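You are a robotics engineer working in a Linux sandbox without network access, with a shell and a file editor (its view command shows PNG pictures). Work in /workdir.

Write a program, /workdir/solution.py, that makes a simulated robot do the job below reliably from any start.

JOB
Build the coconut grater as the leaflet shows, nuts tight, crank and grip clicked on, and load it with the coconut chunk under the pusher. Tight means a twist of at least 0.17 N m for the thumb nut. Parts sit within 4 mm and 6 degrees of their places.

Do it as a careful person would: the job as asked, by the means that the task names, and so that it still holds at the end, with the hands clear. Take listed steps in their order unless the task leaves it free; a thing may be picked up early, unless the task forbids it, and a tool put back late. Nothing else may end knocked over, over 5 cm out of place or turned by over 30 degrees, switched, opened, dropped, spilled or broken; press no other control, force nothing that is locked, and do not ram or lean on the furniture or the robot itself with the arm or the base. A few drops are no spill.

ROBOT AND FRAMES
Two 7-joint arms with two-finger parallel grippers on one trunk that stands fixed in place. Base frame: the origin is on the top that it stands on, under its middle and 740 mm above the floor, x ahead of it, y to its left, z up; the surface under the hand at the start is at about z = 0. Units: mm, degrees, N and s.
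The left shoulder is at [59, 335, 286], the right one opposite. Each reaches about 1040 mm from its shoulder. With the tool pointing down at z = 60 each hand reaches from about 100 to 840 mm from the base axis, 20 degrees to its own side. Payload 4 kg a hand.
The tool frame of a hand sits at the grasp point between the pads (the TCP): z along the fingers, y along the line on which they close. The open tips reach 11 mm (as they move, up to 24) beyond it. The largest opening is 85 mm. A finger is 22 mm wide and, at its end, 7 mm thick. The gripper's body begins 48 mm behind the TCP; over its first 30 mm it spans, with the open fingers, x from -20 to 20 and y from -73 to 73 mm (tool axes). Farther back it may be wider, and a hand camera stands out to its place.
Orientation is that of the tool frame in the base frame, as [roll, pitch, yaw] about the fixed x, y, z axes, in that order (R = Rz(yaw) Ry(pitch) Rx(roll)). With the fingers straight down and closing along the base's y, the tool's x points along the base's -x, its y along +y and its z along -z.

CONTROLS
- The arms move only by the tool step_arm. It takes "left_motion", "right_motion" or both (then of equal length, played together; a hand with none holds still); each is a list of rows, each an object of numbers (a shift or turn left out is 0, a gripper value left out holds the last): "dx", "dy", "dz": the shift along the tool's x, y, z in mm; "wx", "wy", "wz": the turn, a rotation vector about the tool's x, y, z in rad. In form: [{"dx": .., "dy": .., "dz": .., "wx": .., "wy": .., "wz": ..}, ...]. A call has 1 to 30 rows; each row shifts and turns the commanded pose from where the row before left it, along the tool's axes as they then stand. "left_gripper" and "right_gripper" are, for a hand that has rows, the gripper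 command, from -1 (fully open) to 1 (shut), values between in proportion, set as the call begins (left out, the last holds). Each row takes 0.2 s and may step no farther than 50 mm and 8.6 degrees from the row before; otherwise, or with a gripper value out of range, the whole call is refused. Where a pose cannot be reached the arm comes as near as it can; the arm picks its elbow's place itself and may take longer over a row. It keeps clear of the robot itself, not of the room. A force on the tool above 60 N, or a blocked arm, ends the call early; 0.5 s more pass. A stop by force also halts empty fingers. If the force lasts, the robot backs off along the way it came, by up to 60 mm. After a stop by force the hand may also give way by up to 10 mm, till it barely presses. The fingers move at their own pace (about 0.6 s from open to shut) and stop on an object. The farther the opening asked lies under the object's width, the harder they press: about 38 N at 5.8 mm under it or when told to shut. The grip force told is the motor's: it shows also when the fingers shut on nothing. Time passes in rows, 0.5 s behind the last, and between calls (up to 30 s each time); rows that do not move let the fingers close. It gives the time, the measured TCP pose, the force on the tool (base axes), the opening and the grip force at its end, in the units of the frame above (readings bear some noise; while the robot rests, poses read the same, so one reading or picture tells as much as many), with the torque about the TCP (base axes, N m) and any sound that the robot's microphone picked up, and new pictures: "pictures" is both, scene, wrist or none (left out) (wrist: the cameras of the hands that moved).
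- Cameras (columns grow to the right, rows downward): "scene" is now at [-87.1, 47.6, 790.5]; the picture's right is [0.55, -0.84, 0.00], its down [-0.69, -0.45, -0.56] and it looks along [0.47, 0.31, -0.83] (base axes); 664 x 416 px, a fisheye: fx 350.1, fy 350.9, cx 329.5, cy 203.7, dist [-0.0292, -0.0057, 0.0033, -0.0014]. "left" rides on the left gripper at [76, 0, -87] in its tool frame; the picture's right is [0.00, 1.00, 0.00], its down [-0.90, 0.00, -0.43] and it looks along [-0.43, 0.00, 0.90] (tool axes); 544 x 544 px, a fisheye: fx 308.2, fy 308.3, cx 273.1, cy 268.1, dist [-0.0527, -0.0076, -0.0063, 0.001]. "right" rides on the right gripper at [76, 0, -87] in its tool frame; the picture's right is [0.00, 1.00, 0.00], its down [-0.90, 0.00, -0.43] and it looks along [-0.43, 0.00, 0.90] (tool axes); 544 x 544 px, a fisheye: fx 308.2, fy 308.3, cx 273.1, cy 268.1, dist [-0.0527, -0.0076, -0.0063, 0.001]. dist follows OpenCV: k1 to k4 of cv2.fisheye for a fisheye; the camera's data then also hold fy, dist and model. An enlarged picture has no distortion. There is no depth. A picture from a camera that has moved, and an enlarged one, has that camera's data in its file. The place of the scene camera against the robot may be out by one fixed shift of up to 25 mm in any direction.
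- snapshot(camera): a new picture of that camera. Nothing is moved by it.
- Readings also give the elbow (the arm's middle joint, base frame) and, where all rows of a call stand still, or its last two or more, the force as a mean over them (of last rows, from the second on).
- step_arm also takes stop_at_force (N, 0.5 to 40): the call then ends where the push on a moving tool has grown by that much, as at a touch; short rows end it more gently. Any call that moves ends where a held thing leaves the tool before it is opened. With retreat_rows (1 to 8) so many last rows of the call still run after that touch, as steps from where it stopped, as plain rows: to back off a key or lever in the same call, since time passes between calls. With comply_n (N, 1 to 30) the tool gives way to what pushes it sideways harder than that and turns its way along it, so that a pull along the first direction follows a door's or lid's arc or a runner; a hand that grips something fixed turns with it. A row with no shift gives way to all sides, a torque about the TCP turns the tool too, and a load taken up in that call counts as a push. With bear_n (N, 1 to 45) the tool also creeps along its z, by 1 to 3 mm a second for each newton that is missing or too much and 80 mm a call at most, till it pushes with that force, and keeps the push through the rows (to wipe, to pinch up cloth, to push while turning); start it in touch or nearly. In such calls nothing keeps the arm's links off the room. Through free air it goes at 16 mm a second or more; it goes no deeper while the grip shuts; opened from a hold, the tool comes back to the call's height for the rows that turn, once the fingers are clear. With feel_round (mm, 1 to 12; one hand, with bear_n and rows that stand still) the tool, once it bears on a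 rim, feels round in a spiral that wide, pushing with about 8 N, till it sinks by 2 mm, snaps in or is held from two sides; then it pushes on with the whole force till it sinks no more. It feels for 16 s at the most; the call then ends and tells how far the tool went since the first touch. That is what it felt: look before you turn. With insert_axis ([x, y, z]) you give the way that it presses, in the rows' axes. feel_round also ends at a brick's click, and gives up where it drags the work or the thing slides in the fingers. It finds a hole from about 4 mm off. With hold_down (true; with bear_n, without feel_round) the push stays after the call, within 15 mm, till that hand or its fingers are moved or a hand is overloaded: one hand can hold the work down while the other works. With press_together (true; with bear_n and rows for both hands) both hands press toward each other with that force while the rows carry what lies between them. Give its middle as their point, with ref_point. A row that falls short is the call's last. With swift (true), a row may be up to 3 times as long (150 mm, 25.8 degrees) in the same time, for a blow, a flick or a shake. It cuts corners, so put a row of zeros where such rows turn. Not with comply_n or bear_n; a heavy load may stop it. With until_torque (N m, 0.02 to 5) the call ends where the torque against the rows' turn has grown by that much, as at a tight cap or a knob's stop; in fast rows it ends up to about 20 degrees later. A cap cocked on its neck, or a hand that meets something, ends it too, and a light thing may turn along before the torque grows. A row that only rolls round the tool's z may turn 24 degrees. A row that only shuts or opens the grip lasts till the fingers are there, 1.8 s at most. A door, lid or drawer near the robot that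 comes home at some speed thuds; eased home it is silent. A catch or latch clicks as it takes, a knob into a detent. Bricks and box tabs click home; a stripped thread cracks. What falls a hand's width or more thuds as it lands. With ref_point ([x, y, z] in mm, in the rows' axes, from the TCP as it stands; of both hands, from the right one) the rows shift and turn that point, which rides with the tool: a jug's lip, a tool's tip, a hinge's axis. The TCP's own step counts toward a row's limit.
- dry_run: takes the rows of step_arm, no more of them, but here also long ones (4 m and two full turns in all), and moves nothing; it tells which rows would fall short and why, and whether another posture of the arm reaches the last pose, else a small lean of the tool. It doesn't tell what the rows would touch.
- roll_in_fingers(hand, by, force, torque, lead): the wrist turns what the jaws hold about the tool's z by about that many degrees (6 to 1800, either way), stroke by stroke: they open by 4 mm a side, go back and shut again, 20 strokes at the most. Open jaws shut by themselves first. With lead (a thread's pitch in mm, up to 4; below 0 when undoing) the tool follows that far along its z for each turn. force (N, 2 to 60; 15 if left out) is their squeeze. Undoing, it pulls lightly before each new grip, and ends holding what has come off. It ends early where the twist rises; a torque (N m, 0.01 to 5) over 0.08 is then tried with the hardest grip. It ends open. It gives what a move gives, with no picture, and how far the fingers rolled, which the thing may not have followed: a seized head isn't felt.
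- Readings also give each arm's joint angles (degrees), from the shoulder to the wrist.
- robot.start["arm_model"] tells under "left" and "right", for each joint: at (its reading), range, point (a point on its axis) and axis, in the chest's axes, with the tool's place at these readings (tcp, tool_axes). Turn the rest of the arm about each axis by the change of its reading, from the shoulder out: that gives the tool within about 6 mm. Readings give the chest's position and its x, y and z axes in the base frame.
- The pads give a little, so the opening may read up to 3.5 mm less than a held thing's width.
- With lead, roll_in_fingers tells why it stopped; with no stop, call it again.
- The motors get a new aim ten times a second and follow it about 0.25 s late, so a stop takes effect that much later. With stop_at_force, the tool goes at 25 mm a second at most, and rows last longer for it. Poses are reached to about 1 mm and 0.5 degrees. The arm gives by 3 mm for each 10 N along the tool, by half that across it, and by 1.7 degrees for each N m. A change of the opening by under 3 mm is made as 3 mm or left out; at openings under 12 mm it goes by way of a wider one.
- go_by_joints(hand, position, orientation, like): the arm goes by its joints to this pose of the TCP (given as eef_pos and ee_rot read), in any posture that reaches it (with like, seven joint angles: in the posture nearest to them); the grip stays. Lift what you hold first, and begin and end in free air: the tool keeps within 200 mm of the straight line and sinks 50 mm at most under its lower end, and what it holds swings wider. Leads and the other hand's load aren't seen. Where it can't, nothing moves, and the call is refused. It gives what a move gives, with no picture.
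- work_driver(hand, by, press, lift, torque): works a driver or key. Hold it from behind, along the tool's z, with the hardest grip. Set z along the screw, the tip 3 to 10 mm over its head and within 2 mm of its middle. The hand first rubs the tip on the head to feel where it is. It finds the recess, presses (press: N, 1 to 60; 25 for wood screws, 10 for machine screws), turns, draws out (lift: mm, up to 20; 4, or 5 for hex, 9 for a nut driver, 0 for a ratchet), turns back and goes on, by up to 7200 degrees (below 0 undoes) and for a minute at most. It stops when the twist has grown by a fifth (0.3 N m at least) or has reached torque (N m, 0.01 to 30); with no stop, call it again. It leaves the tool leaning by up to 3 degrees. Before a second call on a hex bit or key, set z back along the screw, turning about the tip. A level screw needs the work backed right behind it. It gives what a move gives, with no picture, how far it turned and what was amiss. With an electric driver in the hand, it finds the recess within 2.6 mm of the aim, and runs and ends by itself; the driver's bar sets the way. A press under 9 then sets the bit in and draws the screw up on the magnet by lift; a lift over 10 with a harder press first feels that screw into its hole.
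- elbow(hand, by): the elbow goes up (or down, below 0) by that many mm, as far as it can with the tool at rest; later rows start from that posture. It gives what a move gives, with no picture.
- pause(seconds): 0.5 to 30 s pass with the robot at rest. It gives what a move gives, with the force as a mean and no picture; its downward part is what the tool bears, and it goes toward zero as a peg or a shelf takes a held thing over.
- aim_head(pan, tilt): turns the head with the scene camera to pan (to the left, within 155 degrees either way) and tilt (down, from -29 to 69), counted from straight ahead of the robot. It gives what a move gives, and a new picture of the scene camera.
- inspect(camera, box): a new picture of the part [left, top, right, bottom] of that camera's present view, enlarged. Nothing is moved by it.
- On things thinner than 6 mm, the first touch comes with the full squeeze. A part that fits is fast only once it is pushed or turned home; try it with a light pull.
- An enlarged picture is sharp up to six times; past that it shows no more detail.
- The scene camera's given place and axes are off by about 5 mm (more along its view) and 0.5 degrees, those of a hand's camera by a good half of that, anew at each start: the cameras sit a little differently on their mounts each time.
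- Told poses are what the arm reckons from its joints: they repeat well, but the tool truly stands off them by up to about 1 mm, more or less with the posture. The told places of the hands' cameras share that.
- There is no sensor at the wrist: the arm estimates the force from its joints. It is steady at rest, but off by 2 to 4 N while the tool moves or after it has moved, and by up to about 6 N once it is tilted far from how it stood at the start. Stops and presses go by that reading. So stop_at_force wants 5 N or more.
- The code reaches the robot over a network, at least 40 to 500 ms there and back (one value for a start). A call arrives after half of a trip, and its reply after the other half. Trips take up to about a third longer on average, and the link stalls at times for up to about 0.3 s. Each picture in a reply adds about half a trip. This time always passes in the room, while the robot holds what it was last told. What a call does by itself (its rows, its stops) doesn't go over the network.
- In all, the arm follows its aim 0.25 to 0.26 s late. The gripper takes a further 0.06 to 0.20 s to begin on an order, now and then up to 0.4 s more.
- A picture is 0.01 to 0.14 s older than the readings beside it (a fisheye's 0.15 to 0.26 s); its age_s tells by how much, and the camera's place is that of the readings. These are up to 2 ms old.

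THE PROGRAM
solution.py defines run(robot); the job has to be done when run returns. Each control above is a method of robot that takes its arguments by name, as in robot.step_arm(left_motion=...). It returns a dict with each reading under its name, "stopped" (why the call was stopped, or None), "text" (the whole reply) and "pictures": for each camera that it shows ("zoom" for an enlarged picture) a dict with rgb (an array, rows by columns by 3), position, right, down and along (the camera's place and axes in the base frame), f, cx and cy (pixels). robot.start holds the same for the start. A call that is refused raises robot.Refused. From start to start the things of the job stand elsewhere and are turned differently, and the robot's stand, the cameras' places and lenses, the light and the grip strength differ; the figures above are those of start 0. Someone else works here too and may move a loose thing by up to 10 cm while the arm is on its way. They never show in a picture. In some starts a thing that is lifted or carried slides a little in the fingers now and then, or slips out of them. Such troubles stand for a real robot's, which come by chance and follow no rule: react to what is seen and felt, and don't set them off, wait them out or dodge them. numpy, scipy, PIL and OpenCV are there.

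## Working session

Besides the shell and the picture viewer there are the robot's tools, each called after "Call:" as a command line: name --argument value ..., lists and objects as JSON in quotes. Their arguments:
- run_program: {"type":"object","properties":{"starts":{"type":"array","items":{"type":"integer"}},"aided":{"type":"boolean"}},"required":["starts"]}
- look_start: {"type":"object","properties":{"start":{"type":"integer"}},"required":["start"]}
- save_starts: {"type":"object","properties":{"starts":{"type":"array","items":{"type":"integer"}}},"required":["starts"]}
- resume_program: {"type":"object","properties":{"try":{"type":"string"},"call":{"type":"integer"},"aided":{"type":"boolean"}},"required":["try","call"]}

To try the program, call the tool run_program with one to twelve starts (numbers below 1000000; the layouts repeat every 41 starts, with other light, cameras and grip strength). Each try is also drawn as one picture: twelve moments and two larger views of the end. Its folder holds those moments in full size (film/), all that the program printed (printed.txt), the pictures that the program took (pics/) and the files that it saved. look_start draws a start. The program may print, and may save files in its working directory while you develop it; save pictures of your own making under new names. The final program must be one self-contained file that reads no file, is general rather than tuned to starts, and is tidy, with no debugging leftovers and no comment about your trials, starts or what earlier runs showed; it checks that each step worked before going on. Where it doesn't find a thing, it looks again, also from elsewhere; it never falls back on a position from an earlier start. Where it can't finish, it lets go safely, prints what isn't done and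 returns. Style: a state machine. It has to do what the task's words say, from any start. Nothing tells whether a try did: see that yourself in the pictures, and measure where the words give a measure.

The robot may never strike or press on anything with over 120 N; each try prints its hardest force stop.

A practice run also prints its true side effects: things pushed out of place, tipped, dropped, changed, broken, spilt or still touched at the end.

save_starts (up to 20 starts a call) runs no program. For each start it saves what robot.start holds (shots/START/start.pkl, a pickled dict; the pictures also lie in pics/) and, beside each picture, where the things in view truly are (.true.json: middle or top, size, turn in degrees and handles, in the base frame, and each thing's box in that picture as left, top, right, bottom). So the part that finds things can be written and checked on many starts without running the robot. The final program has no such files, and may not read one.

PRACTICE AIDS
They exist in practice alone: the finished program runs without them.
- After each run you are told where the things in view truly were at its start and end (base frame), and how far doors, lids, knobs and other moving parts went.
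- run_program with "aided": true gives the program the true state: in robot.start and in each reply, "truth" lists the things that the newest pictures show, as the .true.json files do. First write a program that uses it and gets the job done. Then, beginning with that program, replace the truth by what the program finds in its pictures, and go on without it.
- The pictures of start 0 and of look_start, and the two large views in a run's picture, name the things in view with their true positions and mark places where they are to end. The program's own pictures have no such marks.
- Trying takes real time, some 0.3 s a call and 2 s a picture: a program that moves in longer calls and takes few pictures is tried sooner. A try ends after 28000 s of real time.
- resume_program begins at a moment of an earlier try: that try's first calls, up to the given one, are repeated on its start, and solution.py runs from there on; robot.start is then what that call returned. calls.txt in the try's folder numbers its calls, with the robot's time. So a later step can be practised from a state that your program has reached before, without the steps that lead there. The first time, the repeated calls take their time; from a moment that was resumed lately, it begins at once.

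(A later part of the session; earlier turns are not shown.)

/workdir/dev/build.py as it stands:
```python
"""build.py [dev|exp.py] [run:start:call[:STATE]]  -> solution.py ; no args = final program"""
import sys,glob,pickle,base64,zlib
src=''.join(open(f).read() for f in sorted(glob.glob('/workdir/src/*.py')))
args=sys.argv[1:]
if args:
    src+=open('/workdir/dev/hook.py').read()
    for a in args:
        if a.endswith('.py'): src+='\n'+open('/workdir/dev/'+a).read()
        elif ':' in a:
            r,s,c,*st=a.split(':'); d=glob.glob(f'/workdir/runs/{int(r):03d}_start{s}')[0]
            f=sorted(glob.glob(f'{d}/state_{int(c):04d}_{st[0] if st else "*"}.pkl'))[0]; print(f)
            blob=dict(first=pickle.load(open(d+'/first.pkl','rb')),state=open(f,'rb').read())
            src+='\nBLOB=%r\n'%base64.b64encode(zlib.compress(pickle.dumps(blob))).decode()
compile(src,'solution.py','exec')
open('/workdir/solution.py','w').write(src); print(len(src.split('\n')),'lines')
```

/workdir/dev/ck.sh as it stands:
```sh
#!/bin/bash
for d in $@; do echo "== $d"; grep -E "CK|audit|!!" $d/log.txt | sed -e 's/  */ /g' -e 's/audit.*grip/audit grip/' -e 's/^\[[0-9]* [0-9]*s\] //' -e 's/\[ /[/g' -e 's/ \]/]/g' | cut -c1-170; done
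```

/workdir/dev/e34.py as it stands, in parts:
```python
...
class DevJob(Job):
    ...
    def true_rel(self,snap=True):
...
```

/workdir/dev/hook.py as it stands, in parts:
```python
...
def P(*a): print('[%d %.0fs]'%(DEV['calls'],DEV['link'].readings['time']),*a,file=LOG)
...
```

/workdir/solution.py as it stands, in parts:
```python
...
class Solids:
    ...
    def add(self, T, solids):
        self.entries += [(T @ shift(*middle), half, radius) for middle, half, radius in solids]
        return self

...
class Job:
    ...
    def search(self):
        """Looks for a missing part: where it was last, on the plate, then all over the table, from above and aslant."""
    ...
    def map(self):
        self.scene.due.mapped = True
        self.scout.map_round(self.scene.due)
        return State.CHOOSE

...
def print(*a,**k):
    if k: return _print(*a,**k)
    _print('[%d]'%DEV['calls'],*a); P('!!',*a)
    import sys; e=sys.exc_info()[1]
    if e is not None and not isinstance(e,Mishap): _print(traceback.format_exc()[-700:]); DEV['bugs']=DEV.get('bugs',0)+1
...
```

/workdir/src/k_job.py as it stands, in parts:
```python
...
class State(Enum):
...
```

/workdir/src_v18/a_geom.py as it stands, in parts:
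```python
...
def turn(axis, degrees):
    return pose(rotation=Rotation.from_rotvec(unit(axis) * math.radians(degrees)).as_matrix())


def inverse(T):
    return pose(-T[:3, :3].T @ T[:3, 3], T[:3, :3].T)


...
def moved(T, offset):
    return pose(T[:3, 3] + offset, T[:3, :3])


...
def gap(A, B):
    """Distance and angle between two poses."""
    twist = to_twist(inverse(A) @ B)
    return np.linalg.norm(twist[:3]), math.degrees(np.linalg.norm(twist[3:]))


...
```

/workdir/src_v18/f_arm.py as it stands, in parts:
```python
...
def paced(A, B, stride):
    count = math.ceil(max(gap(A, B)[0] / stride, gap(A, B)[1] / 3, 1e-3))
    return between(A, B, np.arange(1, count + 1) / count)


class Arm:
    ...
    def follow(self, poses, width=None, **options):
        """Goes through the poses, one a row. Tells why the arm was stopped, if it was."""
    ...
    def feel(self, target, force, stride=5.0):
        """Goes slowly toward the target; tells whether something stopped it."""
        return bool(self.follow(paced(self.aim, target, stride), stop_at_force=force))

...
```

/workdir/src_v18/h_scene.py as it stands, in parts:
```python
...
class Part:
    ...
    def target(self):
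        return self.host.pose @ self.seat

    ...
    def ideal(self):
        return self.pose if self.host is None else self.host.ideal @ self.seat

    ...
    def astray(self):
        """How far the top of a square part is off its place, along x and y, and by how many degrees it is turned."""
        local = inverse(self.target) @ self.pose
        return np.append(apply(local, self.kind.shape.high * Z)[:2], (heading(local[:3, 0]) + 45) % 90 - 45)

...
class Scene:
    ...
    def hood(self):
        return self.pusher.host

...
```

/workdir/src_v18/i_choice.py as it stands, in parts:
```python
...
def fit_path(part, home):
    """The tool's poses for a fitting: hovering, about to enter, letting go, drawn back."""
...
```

```bash
cd /workdir && for s in 312 304 314 298; do echo == $s; grep -E "ALIGN pusher|INSERT pusher|SEAT_PUSHER|ALIGN food|INSERT food" runs/068_start$s/log.txt | cut -c1-150; done; ls runs/068_start312 | head -20; sed -n 296,396p src/k_job.py
```

```text
== 312
[697 1658s] ALIGN pusher left 0.4 [0.02, -0.0, -1.0]
[700 1658s] INSERT pusher 
[702 1666s] SEAT_PUSHER pusher 
== 304
[634 1386s] ALIGN pusher right 0.7 [0.01, 0.23, -0.97]
[637 1386s] INSERT pusher 
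[639 1393s] SEAT_PUSHER pusher 
== 314
[794 1774s] ALIGN pusher left 2.6 [-0.04, 0.7, -0.71]
[797 1774s] INSERT pusher 
[799 1782s] SEAT_PUSHER pusher 
== 298
[721 1603s] ALIGN pusher left 0.5 [0.01, -0.02, -1.0]
[724 1603s] INSERT pusher 
[726 1610s] SEAT_PUSHER pusher 
L001_group.jpg
L002_group.jpg
L035_cradle.jpg
L036_cradle.jpg
L037_post.jpg
L038_post.jpg
L039_post.jpg
L040_post.jpg
L041_base.jpg
L042_hood.jpg
L043_hood.jpg
L044_cradle.jpg
L045_cradle.jpg
L046_cradle.jpg
L047_cradle.jpg
L048_cradle.jpg
L049_base.jpg
L050_base.jpg
L051_base.jpg
L052_base.jpg
        def fetch(parts):
            return ((part, Planner(scene, part, self.arms).fetch_plans()) for part in parts)

        if due is scene.bowl and not scene.base.checked:
            self.base_origin = self.base_origin if scene.base.moves else scene.base.pose
            self.base_goal = better_base(scene, self.arms, self.base_origin) if scene.base.moves < 2 else None
            scene.base.checked = True
        if self.base_goal is not None:
            yield from fetch(in_the_way(scene, self.base_goal) + [scene.base])
            self.base_goal = None
        yield from fetch(p for p in scene.parts if not (p.fitted or p is due or p.checked) and cornered(scene, p, self.arms))
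        if not due.unreached:
            yield from fetch([due])
            yield from fetch(blockers(scene, due, self.arms))
        yield due, Planner(scene, due, self.arms).rescue_plans()
        if due.mapped:
            yield from fetch([due] * due.unreached + [p for p in neighbours(scene, due) if not p.moves])

    def choose(self):
        if any(part.doubtful for part in self.scene.parts):
            return State.STUDY
        if any(part.lost for part in self.scene.parts):
            return State.SEARCH
        grip = self.scene.grip
        askew, tries = (4, 4) if grip.fitted else (10, 2)
        if grip.host.fitted and abs(grip.host.swung) > askew and self.turnings < tries:
            return State.GO_TO_CRANK
        if self.scene.due is self.scene.pusher and not self.centrings:
            return State.GO_TO_CHUNK
        for part, self.plans in self.errands() if self.scene.due else ():
            if self.plans:
                self.part = part
                return State.APPROACH
        return State.MAP if self.scene.due and not self.scene.due.mapped else State.FINISH

    def approach(self):
        for self.plan in self.plans:
            if self.body.reach(self.arm, self.plan.first):
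                self.part.unreached = False
                return State.NUDGE if self.plan.grasp is SHUT else State.GRASP
            self.part.failures.append((self.arm.side, self.plan.grasp))
        self.part.unreached = not self.part.unreached
        raise Mishap(f'there is no way to the {self.part.kind.label}')

    def nudge(self):
        """Pushes a cornered part a short way out with the fingers shut."""
        part, arm = self.part, self.arm
        _, start, end, _ = self.plan.path
        part.moves += 1
        self.lose(part)
        arm.set_jaws(0)
        arm.way_out = [arm.tool]
        arm.glide(start @ shift(0, 0, -45))
        if arm.feel(start, 8) and gap(arm.tool, start)[0] > 3:
            self.fail('or something beside it met the fingers')
        arm.feel(end, 12, 4)
        part.pose = moved(part.pose, (arm.tool - start)[:3, 3])
        arm.way_out = [between(arm.tool, start, [0.1])[0] @ LOOK]
        arm.back_out()
        return State.CHOOSE

    def grasp(self):
        """Closes in on the part in two steps, looking before each, and grips it."""
        part, arm, grasp = self.part, self.arm, self.plan.grasp
        arm.set_jaws(grasp.opening)
        arm.way_out = [arm.tool]
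        for slack, least in ((4, 0.66), (1.2, 0.55)):
            if self.sight(arm.look(part.corners()), part, part.pose, on_table(part.kind, part.pose, slack, 1.3 * slack)) < least:
                self.lose(part)
                self.fail('is not where it was')
            tool = part.pose @ self.plan.turned @ grasp.tool
            if slack > 2:
                arm.glide(tool @ shift(0, 0, -45))
        if arm.feel(tool, 10) and gap(arm.tool, tool)[0] > 2:
            self.lose(part)
            self.fail('or something beside it met the fingers')
        arm.set_jaws(grasp.width - 3 if part.kind.delicate else 0)
        if not self.holding():
            arm.follow([arm.aim] * 2)
        if not self.holding() or arm.width > grasp.width + (4 if grasp.fitting else 10):
            self.lose(part)
            self.fail('is not between the fingers')
        if part is self.scene.base:
            return State.SHIFT_BASE
        arm.way_out = [moved(arm.aim, (self.plan.path[2] - self.plan.path[1])[:3, 3])]
        part.pose = part.pose @ self.plan.turned
        part.held = inverse(arm.tool) @ part.pose
        arm.load = cover(part.kind.solids, part.held)
        return State.LIFT

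    def shift_base(self):
        """Slides the base a little, to where there is room for the crank."""
        base, arm = self.part, self.arm
        goal = self.base_goal @ inverse(base.pose) @ arm.aim
        arm.follow(paced(arm.aim, moved(arm.aim, 3 * Z), 2) + paced(moved(arm.aim, 3 * Z), moved(goal, 3 * Z), 4) + [goal] * 2)
        self.scene.move(base, self.base_goal)
        self.base_goal, base.doubtful = None, True
        base.moves += 1
        self.let_go()
        self.sight(arm.look(base.corners()), base, base.pose, (14, 14, 0, 0, 0, 8))
        for part in self.scene.parts:
```

```bash
cd /workdir && cat dev/ed.py && grep -n "astray" -A8 src/h_scene.py | head -30 && grep -n "def follow" -A32 src/f_arm.py && grep -n "def paced" -A8 src/*.py
```

```text
def sub(fn,old,new,count=1):
    s=open('/workdir/src/'+fn).read()
    assert s.count(old)>=1,(fn,old)
    assert count!=1 or s.count(old)==1,(fn,old,s.count(old))
    open('/workdir/src/'+fn,'w').write(s.replace(old,new))
def method(fn,name,new):
    """replace a def (method or function) by new text"""
    import re
    s=open('/workdir/src/'+fn).read()
    ms=list(re.finditer(r'^( *)def %s\('%name,s,re.M)); assert len(ms)==1,(name,len(ms))
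    m=ms[0]; ind=len(m.group(1)); lines=s[m.start():].split('\n'); n=1
    while n<len(lines) and (not lines[n].strip() or len(lines[n])-len(lines[n].lstrip())>ind): n+=1
    while not lines[n-1].strip(): n-=1
    open('/workdir/src/'+fn,'w').write(s[:m.start()]+new.strip('\n')+'\n'+'\n'.join(lines[n:]))
78:    def astray(self):
79-        """How far the top of a square part is off its place, along x and y, and by how many degrees it is turned."""
80-        local = inverse(self.target) @ self.pose
81-        return np.append(apply(local, self.kind.shape.high * Z)[:2], (heading(local[:3, 0]) + 45) % 90 - 45)
82-
83-    @property
84-    def upset(self):
85-        """Whether the part lies otherwise than usual."""
86-        turns = np.array(self.kind.symmetries)
90:    def follow(self, poses, width=None, **options):
91-        """Goes through the poses, one a row. Tells why the arm was stopped, if it was."""
92-        if width is not None:
93-            options[f'{self.side}_gripper'] = float(np.clip(1 - 2 * width / OPEN, -1, 1))
94-        for first in range(0, len(poses), 30):
95-            rows = []
96-            for T in poses[first:first + 30]:
97-                twist = to_twist(inverse(self.aim) @ T).round(7)
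98-                rows.append(dict(zip(('dx', 'dy', 'dz', 'wx', 'wy', 'wz'), twist.tolist())))
99-                self.aim = T
100-            stopped = self.link.call('step_arm', **{f'{self.side}_motion': rows}, **options)['stopped']
101-            if stopped:
102-                self.aim = self.tool
103-                return stopped
104-        return None
105-
106-    def glide(self, *targets, stride=28.0, width=None):
107-        """Goes through free air, straight from target to target."""
108-        poses = [T for A, B in zip((self.aim, *targets), targets) for T in eased(A, B, stride)]
109-        stopped = self.follow(poses + poses[-1:], width)
110-        if stopped or gap(self.tool, targets[-1])[0] > 4:
111-            self.aim = self.tool
112-            raise Mishap(f'the {self.side} arm did not get through ({stopped or "it fell short"})')
113-
114-    def feel(self, target, force, stride=5.0):
115-        """Goes slowly toward the target; tells whether something stopped it."""
116-        return bool(self.follow(paced(self.aim, target, stride), stop_at_force=force))
117-
118-    def set_jaws(self, width):
119-        self.follow([self.aim] * 3, width)
120-
121-    def back_out(self):
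122-        """Goes gently back along the way that the hand came in by."""
src/f_arm.py:33:def paced(A, B, stride):
src/f_arm.py-34-    count = math.ceil(max(gap(A, B)[0] / stride, gap(A, B)[1] / 3, 1e-3))
src/f_arm.py-35-    return between(A, B, np.arange(1, count + 1) / count)
src/f_arm.py-36-
src/f_arm.py-37-
src/f_arm.py-38-class Arm:
src/f_arm.py-39-    def __init__(self, link, side):
src/f_arm.py-40-        self.link, self.side = link, side
src/f_arm.py-41-        self.chain = Chain(link.readings, side)
```

```bash
cd /workdir && cat > dev/e35.py <<'EOF'
# practice only: pusher set down aslant
_DevJob=DevJob
class DevJob(_DevJob):
    def seat_pusher(self):
        arm, chunk = self.arm, self.scene.chunk
        R=self.scene.hood.ideal[:3,:3]; f0=arm.force
        def say(tag): P('CK ',tag,'aim',((arm.aim-self.home)[:3,3]@R).round(1),'tool',((arm.tool-self.home)[:3,3]@R).round(1),'F',((arm.force-f0)@R).round(),self.true_rel())
        lean = np.clip(chunk.astray[1] / 2, -2.3, 2.3)
        aside = lean * chunk.target[:3, 1]
        touch = moved(self.home, aside + (1.5 + abs(lean)) * Z)
        upright = moved(self.home, -1.3 * aside + 1.0 * Z)
        arm.follow(paced(arm.aim, touch, 1.5) + [touch]); say('touch')
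        arm.follow(paced(touch, upright, 0.7) + [upright]); say('upright')
        arm.feel(moved(upright, -1.5 * Z), 8, 0.8); say('press')
        chunk.pose = chunk.target
        return State.RELEASE
EOF
python3 dev/build.py dev e34.py e35.py 68:312:702
```

```text
Traceback (most recent call last):
  File "/workdir/dev/build.py", line 11, in <module>
    f=sorted(glob.glob(f'{d}/state_{int(c):04d}_{st[0] if st else "*"}.pkl'))[0]; print(f)
      ~~~~~~~~~~~~~~~~~~~~~~~~~~~~~~~~~~~~~~~~~~~~~~~~~~~~~~~~~~~~~~~~~~~~~~~^^^
IndexError: list index out of range
```

Call:
resume_program --try "068_start312" --call 702 --aided true

```text
start 312: the program crashed; ended at 1666 s after 0 calls; force stops 0; side effects: grater pusher is still touched; picture: runs/069_start312/film.png
truly, at the start (base frame, mm): green grater base middle [461.0, 293.0, 23.0], turned 91.0 degrees; white catch bowl middle [449.0, 547.0, 21.0], turned 85.0 degrees; square post middle [409.0, 444.0, 51.0], turned 119.0 degrees; lock pin middle [273.0, 463.0, 9.0], turned -76.0 degrees; drum cradle middle [344.0, 331.0, 35.0], turned -180.0 degrees; grater drum middle [238.0, 255.0, 46.0], turned -29.0 degrees; feed hood middle [278.0, 563.0, 39.0], turned -109.0 degrees; coconut chunk middle [259.0, 330.0, 12.0], turned 10.0 degrees; wooden pusher middle [391.0, 121.0, 35.0], turned 37.0 degrees; thumb nut middle [185.0, 413.0, 12.0], turned -56.0 degrees; thumb nut middle [348.0, 448.0, 12.0], turned -138.0 degrees; grater crank middle [241.0, 126.0, 11.0], turned 59.0 degrees; crank grip middle [86.0, 130.0, 11.0], turned 2.0 degrees; brass top nut middle [380.0, -70.0, 11.0], turned -90.0 degrees; rusty cone middle [450.0, -70.0, 26.0], turned -90.0 degrees; scrap tin middle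 [260.0, -105.0, 11.0], turned -90.0 degrees
truly, at the end (base frame, mm): green grater base middle [435.0, 268.0, 23.0], turned 115.0 degrees; white catch bowl middle [448.0, 239.0, 37.0], turned 109.0 degrees; square post middle [418.0, 304.0, 67.0], turned 115.0 degrees; lock pin middle [426.0, 308.0, 32.0], turned 114.0 degrees; drum cradle middle [419.0, 304.0, 136.0], turned 115.0 degrees; grater drum middle [413.0, 317.0, 151.0], turned -155.0 degrees; feed hood middle [418.0, 305.0, 190.0], turned 115.0 degrees; coconut chunk middle [421.0, 305.0, 187.0], turned 25.0 degrees; wooden pusher middle [419.0, 305.0, 241.0], turned 25.0 degrees; thumb nut middle [368.0, 280.0, 171.0], turned 36.0 degrees; thumb nut middle [469.0, 328.0, 171.0], turned -67.0 degrees; grater crank middle [392.0, 360.0, 117.0], turned -137.0 degrees; crank grip middle [385.0, 374.0, 82.0], turned 25.0 degrees; coconut grater leaflet middle [660.0, 360.0, 133.0], turned -84.0 degrees; rusty cone middle [450.0, -70.0, 26.0], turned -90.0 degrees
Traceback (most recent call last):
  File "solution.py", line 3372, in run
    job=cls(robot); DEV['job']=job; DEV['link']=job.link
  File "solution.py", line 2558, in __init__
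    self.body = Body(robot, self.scene)
                ~~~~^^^^^^^^^^^^^^^^^^^
  File "solution.py", line 2300, in __init__
    self.arms = [Arm(self.link, side) for side in ('left', 'right')]
                 ~~~^^^^^^^^^^^^^^^^^
  File "solution.py", line 948, in __init__
    self.lens = View(link.readings['pictures'][side])
                     ~~~~~~~~~~~~~~~~~~~~~~~~~^^^^^^
KeyError: 'left'
```

```bash
cd /workdir; for s in 312 304 314; do ls runs/068_start$s | grep state_ | tail -8 | tr '\n' ' '; echo; done; sed -n 120,200p dev/hook.py
```

```text
state_0695_CARRY.pkl state_0697_ALIGN.pkl state_0700_INSERT.pkl state_0709_RELEASE.pkl state_0713_VERIFY.pkl state_0714_CHOOSE.pkl state_0714_FINISH.pkl state_0716_DONE.pkl 
state_0630_CARRY.pkl state_0634_ALIGN.pkl state_0637_INSERT.pkl state_0646_RELEASE.pkl state_0650_VERIFY.pkl state_0651_CHOOSE.pkl state_0651_FINISH.pkl state_0654_DONE.pkl 
state_0789_CARRY.pkl state_0794_ALIGN.pkl state_0797_INSERT.pkl state_0805_RELEASE.pkl state_0809_VERIFY.pkl state_0810_CHOOSE.pkl state_0810_FINISH.pkl state_0813_DONE.pkl 
        if p.lost and p.pose is not None and p.trace is None: p.trace=p.middle
    for a in job.arms: vars(a).setdefault('shunned',[]); vars(a).setdefault('balked',None)
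    return State[d['state']]
def wrap_states(cls):
    for st in State:
        n=st.name.lower()
        if hasattr(cls,n):
            def make(f,st):
                def g(self):
                    DEV['state']=st.name
                    if st.name in('CHOOSE','GRASP','CARRY','ALIGN','INSERT','SCREW','CLICK','VERIFY','RECOVER','STEADY','SEARCH','FINISH','TURN_CRANK','RELEASE','GO_TO_CRANK','MAP','STUDY'): save_state(self,st)
                    pl=self.plan
                    P(st.name,self.part.kind.label if self.part and st.name not in('CHOOSE','STUDY','SEARCH') else '',
                      '%s %.1f %s'%(pl.arm.side,pl.price,pl.arm.tool[:3,2].round(2).tolist()) if st.name in('GRASP','ALIGN','SET_DOWN') else '')
                    if DEV.get('stop') and DEV['stop'](self,st): return State.DONE
                    if DEV.get('bugs',0)>1 or self.mishaps>DEV.get('mishaps',9) or _time.process_time()>DEV.get('cpu',900) or self.link.readings['time']>DEV.get('simtime',2600):
                        print('DEV LIMIT'); return State.DONE
                    if st.name=='SEARCH':
                        DEV['searches']=DEV.get('searches',0)+1
                        if DEV['searches']>14: print('DEV LIMIT searches'); return State.DONE
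                    return f(self)
                return g
            setattr(cls,n,make(getattr(cls,n),st))
class Resumed:
    def __init__(s,robot,first):
        s.__dict__['r']=robot; s.__dict__['start']={**first,**robot.start,'pictures':first['pictures']}
    def __getattr__(s,n): return getattr(s.r,n)
def run(robot):
    cls=globals().get('DevJob',Job); wrap_states(cls)
    blob=globals().get('BLOB') and pickle.loads(zlib.decompress(base64.b64decode(BLOB)))
    if blob: robot=Resumed(robot,blob['first'])
    else:
        first=dict(robot.start); first['pictures']={k:{**v,'rgb':np.zeros_like(v['rgb'])} for k,v in first['pictures'].items()}; first.pop('truth',None)
        pickle.dump(first,open('first.pkl','wb'))
    job=cls(robot); DEV['job']=job; DEV['link']=job.link
    if blob: pickle.dump(blob['first'],open('first.pkl','wb'))
    t=_time.process_time()
    try:
        if blob:
            st=load_state(job,blob['state'])
            if hasattr(job,'resumed'): st=job.resumed(st) or st
            job.run(st)
        else: job.run()
    except Exception: print(traceback.format_exc()[-900:])
    _print('drops',sum('TESTDROP' in l for l in open('log.txt')))
    P('end; cpu %.0f s'%(_time.process_time()-t)); save_state(job,State.DONE)
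    if 'truth' in job.link.readings: audit(job)
def audit(job):
    ts=job.link.call('snapshot',camera='scene').get('truth',[]); sc=job.scene
    b=[t for t in ts if t['name'].endswith('base')]
    if not b: return P('audit: no base')
    B=shift(*b[0]['centre'][:2],0)@turn(Z,b[0]['yaw']); sc.base.pose=B; out=[]
    for p in sc.parts[1:]:
        name=p.kind.label.split()[-1]; c=[t for t in ts if t['name'].endswith(name) and 'top' not in t['name'] and 'mill' not in t['name']]
        if not c or not p.fitted: out.append(name+' ?'); continue
        want=apply(p.ideal,p.kind.shape.middle); t=min(c,key=lambda t:np.linalg.norm(t['centre']-want))
        out.append('%s%s y%.0f t%s'%(name,((t['centre']-want)@B[:3,:3]).round().astype(int).tolist(),wrap(t['yaw']-b[0]['yaw']),t['tilt']))
    P('audit',' '.join(out).replace(', ',','))
```

```bash
cd /workdir && cat >> dev/e35.py <<'EOF'
    def resumed(self,st):
        if st is State.INSERT:
            part,arm=self.part,self.arm
            self.home=part.target@self.plan.turned@inverse(part.held)
            hover,before,end=fit_path(part,self.home)[:3]
            if gap(arm.tool,end)[0]<3:
                arm.aim=end; arm.way_out=[before,hover]; P('resumed at',gap(arm.tool,end)); return State.SEAT_PUSHER
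EOF
grep -n "pusher" src/h_scene.py; python3 dev/build.py dev e34.py e35.py 68:312:700
```

```text
128:    pusher = Part(kinds['pusher'], hood, shift(0, 0, 48.2), 30, fastening='drops', halt=8,
130:    return [base, bowl, post, pin, cradle, drum, hood, *nuts, crank, grip, chunk, pusher]
151:        return self.pusher.host
162:    def pusher(self):
/workdir/runs/068_start312/state_0700_INSERT.pkl
3455 lines
```

Call:
resume_program --try "068_start312" --call 702 --aided true

```text
start 312: the program ran to its end; ended at 1688 s after 14 calls; force stops 0; side effects: none; picture: runs/070_start312/film.png
truly, at the start (base frame, mm): green grater base middle [461.0, 293.0, 23.0], turned 91.0 degrees; white catch bowl middle [449.0, 547.0, 21.0], turned 85.0 degrees; square post middle [409.0, 444.0, 51.0], turned 119.0 degrees; lock pin middle [273.0, 463.0, 9.0], turned -76.0 degrees; drum cradle middle [344.0, 331.0, 35.0], turned -180.0 degrees; grater drum middle [238.0, 255.0, 46.0], turned -29.0 degrees; feed hood middle [278.0, 563.0, 39.0], turned -109.0 degrees; coconut chunk middle [259.0, 330.0, 12.0], turned 10.0 degrees; wooden pusher middle [391.0, 121.0, 35.0], turned 37.0 degrees; thumb nut middle [185.0, 413.0, 12.0], turned -56.0 degrees; thumb nut middle [348.0, 448.0, 12.0], turned -138.0 degrees; grater crank middle [241.0, 126.0, 11.0], turned 59.0 degrees; crank grip middle [86.0, 130.0, 11.0], turned 2.0 degrees; brass top nut middle [380.0, -70.0, 11.0], turned -90.0 degrees; rusty cone middle [450.0, -70.0, 26.0], turned -90.0 degrees; scrap tin middle [260.0, -105.0, 11.0], turned -90.0 degrees
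truly, at the end (base frame, mm): green grater base middle [435.0, 268.0, 23.0], turned 115.0 degrees; white catch bowl middle [448.0, 239.0, 37.0], turned 109.0 degrees; square post middle [418.0, 304.0, 67.0], turned 115.0 degrees; lock pin middle [426.0, 308.0, 32.0], turned 114.0 degrees; drum cradle middle [419.0, 304.0, 136.0], turned 115.0 degrees; grater drum middle [413.0, 317.0, 151.0], turned -155.0 degrees; feed hood middle [418.0, 305.0, 190.0], turned 115.0 degrees; coconut chunk middle [422.0, 306.0, 188.0], turned 26.0 degrees; wooden pusher middle [420.0, 305.0, 234.0], turned 25.0 degrees; thumb nut middle [368.0, 280.0, 171.0], turned 36.0 degrees; thumb nut middle [469.0, 328.0, 171.0], turned -66.0 degrees; grater crank middle [392.0, 360.0, 118.0], turned -149.0 degrees; crank grip middle [385.0, 374.0, 83.0], turned 25.0 degrees
[713] The grater is built and loaded.
drops 0
```

```bash
cd /workdir; dev/ck.sh runs/070*; grep resumed runs/070*/log.txt
```

```text
== runs/070_start312
CK touch aim [0. -2.3 3.8] tool [-0.2 -2.9 3.7] F [1. 1. -1.] hood [1.6 -2.7] y0 chunk [-1.3 -2.7] y0 t11 pusher [-0.2 -1. 47.] t1
CK upright aim [-0. 3. 1.] tool [-1.2 2.1 0.7] F [0. -1. 0.] hood [0.6 -0.] y0 chunk [0.6 -3.6] y1 t1 pusher [-0.3 1.3 44.] t1
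CK press aim [-0. 3. -0.5] tool [-0.5 2. 0.6] F [0. -0. 3.] hood [1.5 -0.5] y0 chunk [-0.4 -3.1] y1 t1 pusher [-0.3 1.3 44.] t1
CK end hood [1.5 -0.5] y0 chunk [-0.8 -4.] y1 t1 pusher [-0.6 -1.9 44.] t1
!! The grater is built and loaded.
audit grip[1,1,2] y-90 t90 chunk[0,-4,1] y-89 t1 pusher[0,-2,1] y-90 t1
[700 1666s] resumed at (np.float64(0.9162298550489276), 0.16181446938135954)
```

```bash
cd /workdir && python3 - <<'EOF'
s=open('dev/e35.py').read()
a=s.index("        lean = np.clip"); b=s.index("        chunk.pose = chunk.target")
s=s[:a]+'''        lean = np.clip(chunk.astray[1] / 2, -2.3, 2.3)
        aside = np.clip(lean,-1.3,1.3) * chunk.target[:3, 1]
        touch = moved(self.home, aside + (1.1 + abs(lean)) * Z)
        upright = moved(self.home, -1.8 * aside + 1.0 * Z)
        arm.follow(paced(arm.aim, touch, 1.5) + [touch]); say('touch')
        arm.follow(paced(touch, upright, 0.5) + [upright]); say('upright')
        arm.feel(moved(upright, -2 * Z), 8, 0.8); say('press')
        level=(arm.tool-self.home)[2,3]
        for k in range(2):
            at=lambda s,h,t=0: moved(self.home, s*aside+(level+h)*Z)
            arm.follow([at(-1,0.6),at(0,0.6),at(1.3,0.6),at(1.3,0.6)]); say('back')
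            arm.follow([at(1.3,-0.5),at(1.3,-1.5),at(1.3,-1.5)]); say('press')
            place=chunk.target
            tw=np.linspace(3.5, 1.5, 24) * np.tile((1, 0, -1, 0), 6)
            arm.follow([place@turn(Z,t)@inverse(place)@at(s,-1.5) for s,t in zip(np.linspace(1.3,-2.2,24),tw)]+[at(-2.2,-1.5)],stop_at_force=12); say('drawn')
'''+s[b:]
open('dev/e35.py','w').write(s)
EOF
python3 dev/build.py dev e34.py e35.py 68:312:700
```

```text
/workdir/runs/068_start312/state_0700_INSERT.pkl
3463 lines
```

Call:
resume_program --try "068_start312" --call 702 --aided true

```text
start 312: the program ran to its end; ended at 1710 s after 26 calls; force stops 0; side effects: none; picture: runs/071_start312/film.png
truly, at the start (base frame, mm): green grater base middle [461.0, 293.0, 23.0], turned 91.0 degrees; white catch bowl middle [449.0, 547.0, 21.0], turned 85.0 degrees; square post middle [409.0, 444.0, 51.0], turned 119.0 degrees; lock pin middle [273.0, 463.0, 9.0], turned -76.0 degrees; drum cradle middle [344.0, 331.0, 35.0], turned -180.0 degrees; grater drum middle [238.0, 255.0, 46.0], turned -29.0 degrees; feed hood middle [278.0, 563.0, 39.0], turned -109.0 degrees; coconut chunk middle [259.0, 330.0, 12.0], turned 10.0 degrees; wooden pusher middle [391.0, 121.0, 35.0], turned 37.0 degrees; thumb nut middle [185.0, 413.0, 12.0], turned -56.0 degrees; thumb nut middle [348.0, 448.0, 12.0], turned -138.0 degrees; grater crank middle [241.0, 126.0, 11.0], turned 59.0 degrees; crank grip middle [86.0, 130.0, 11.0], turned 2.0 degrees; brass top nut middle [380.0, -70.0, 11.0], turned -90.0 degrees; rusty cone middle [450.0, -70.0, 26.0], turned -90.0 degrees; scrap tin middle [260.0, -105.0, 11.0], turned -90.0 degrees
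truly, at the end (base frame, mm): green grater base middle [435.0, 268.0, 23.0], turned 115.0 degrees; white catch bowl middle [448.0, 239.0, 37.0], turned 109.0 degrees; square post middle [419.0, 304.0, 67.0], turned 115.0 degrees; lock pin middle [426.0, 308.0, 32.0], turned 114.0 degrees; drum cradle middle [419.0, 304.0, 136.0], turned 115.0 degrees; grater drum middle [414.0, 317.0, 151.0], turned -155.0 degrees; feed hood middle [419.0, 305.0, 190.0], turned 115.0 degrees; coconut chunk middle [423.0, 305.0, 188.0], turned 27.0 degrees; wooden pusher middle [420.0, 305.0, 234.0], turned 25.0 degrees; thumb nut middle [368.0, 280.0, 171.0], turned 36.0 degrees; thumb nut middle [470.0, 328.0, 171.0], turned -67.0 degrees; grater crank middle [393.0, 360.0, 118.0], turned -152.0 degrees; crank grip middle [385.0, 374.0, 83.0], turned 25.0 degrees
[725] The grater is built and loaded.
drops 0
```

```bash
cd /workdir; dev/ck.sh runs/071*
```

```text
== runs/071_start312
CK touch aim [0. -1.3 3.4] tool [-0.4 -1.8 3.] F [1. 1. -1.] hood [1.1 -1.4] y0 chunk [-0.4 -3.1] y0 t11 pusher [0.7 -1.4 46.] t1
CK upright aim [-0. 2.3 1.] tool [-1.2 1. 0.6] F [1. -1. 1.] hood [1.5 -0.5] y0 chunk [-0.8 -4.] y1 t1 pusher [-0.7 0.4 44.] t1
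CK press aim [-0. 2.3 -1.] tool [-0.9 1.3 0.5] F [1. -0. 5.] hood [1.5 -0.5] y0 chunk [-0.8 -4.] y1 t1 pusher [-0.7 0.4 44.] t1
CK back aim [0. -1.7 1.1] tool [-0.2 -2.1 0.9] F [1. 0. -1.] hood [1.1 -1.4] y0 chunk [0.1 -4.5] y1 t1 pusher [0.7 -1.4 44.] t1
CK press aim [0. -1.7 -1.] tool [-0.4 -2.4 0.8] F [2. 1. 3.] hood [0.7 -2.3] y0 chunk [0.6 -3.6] y1 t1 pusher [0.7 -1.4 44.] t1
CK drawn aim [-0. 2.9 -1.] tool [-0.8 0.7 0.4] F [1. -1. 3.] hood [1.5 -0.5] y0 chunk [-1.3 -2.7] y1 t1 pusher [-0.7 0.4 44.] t1
CK back aim [0. -1.7 1.1] tool [-0.3 -2.6 0.7] F [0. 0. -1.] hood [1.6 -2.7] y0 chunk [-0.8 -4.] y1 t1 pusher [-0.2 -1. 44.] t1
CK press aim [0. -1.7 -1.] tool [-0.5 -2.7 0.6] F [1. 1. 3.] hood [1.6 -2.7] y0 chunk [-0.8 -4.] y1 t1 pusher [-0.2 -1. 44.] t1
CK drawn aim [-0. 2.9 -1.] tool [-0.6 0.7 0.6] F [1. -1. 3.] hood [1.1 -1.4] y0 chunk [-0.8 -1.8] y2 t1 pusher [-0.3 1.3 44.] t1
CK end hood [1.1 -1.4] y0 chunk [-1.7 -3.6] y2 t1 pusher [-0.2 -1. 44.] t1
!! The grater is built and loaded.
audit grip[1,1,2] y-90 t90 chunk[-1,-5,1] y-88 t1 pusher[0,-2,1] y-90 t1
```

```bash
cd /workdir && python3 dev/build.py && python3 - <<'EOF'
import ast,re
s=open('/workdir/solution.py').read(); t=ast.parse(s)
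names=set()
for n in ast.walk(t):
    if isinstance(n,(ast.FunctionDef,ast.ClassDef)): names.add(n.name)
for n in t.body:
    if isinstance(n,ast.Assign):
        for x in ast.walk(n.targets[0]):
            if isinstance(x,ast.Name): names.add(x.id)
    if isinstance(n,(ast.Import,ast.ImportFrom)):
        for a in n.names: names.add(a.asname or a.name)
for n in sorted(names):
    if len(re.findall(r'\b'+n+r'\b',s,re.I))<2: print('unused',n)
print(max(map(len,s.split('\n'))), [ (i,len(l)) for i,l in enumerate(s.split('\n')) if len(l)>135])
print([l for l in s.split('\n') if re.search(r'truth|open\(|pickle|debug|TODO|\btrial|start \d',l)])
EOF
python3 -m pyflakes solution.py 2>&1 | head; md5sum solution.py; sed -n 1,30p solution.py
```

```text
3219 lines
unused __add__
unused __post_init__
143 [(468, 137), (801, 143)]
[]
python3.13: No module named pyflakes
0fc85007faa5f8964450a59bb726b67a  solution.py
"""Builds the coconut grater as its leaflet shows, and loads it with the chunk under the pusher.

The hands' cameras find each part by fitting its shape to the edges in their pictures. A planner
chooses the hand, the grasp and a clear way. The state machine at the end, Job, fetches and fits
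the parts in the leaflet's order, checks every step, and searches anew for whatever goes missing.
"""

import copy
import math
from dataclasses import dataclass, field, replace
from enum import Enum, auto
from functools import cached_property, partial

import cv2
import numpy as np
from scipy.ndimage import binary_fill_holes, binary_opening, median_filter
from scipy.spatial import ConvexHull
from scipy.spatial.transform import Rotation

# ----------------------------------------------------------------------------
# Poses are 4 x 4 matrices; lengths are in mm, angles in degrees.
# ----------------------------------------------------------------------------

X, Y, Z = np.eye(3)


def unit(v):
    v = np.asarray(v, float)
    return v / np.maximum(np.linalg.norm(v, axis=-1, keepdims=True), 1e-12)
```

```bash
cd /workdir && sed -n '469p;802p' solution.py; cp solution.py dev/solution_072.py
```

```text
            Shape([block((-8.85, -8.85, 0), (8.85, 8.85, 20)), lathe([(0, 0), (2.75, 0), (2.75, -47.6), (1.3, -51.3), (0, -51.3)], 20)]),
        a, b, c = np.arctan2(rest[:, 1, 2], rest[:, 0, 2]), np.arccos(np.clip(rest[:, 2, 2], -1, 1)), np.arctan2(rest[:, 2, 1], -rest[:, 2, 0])
```

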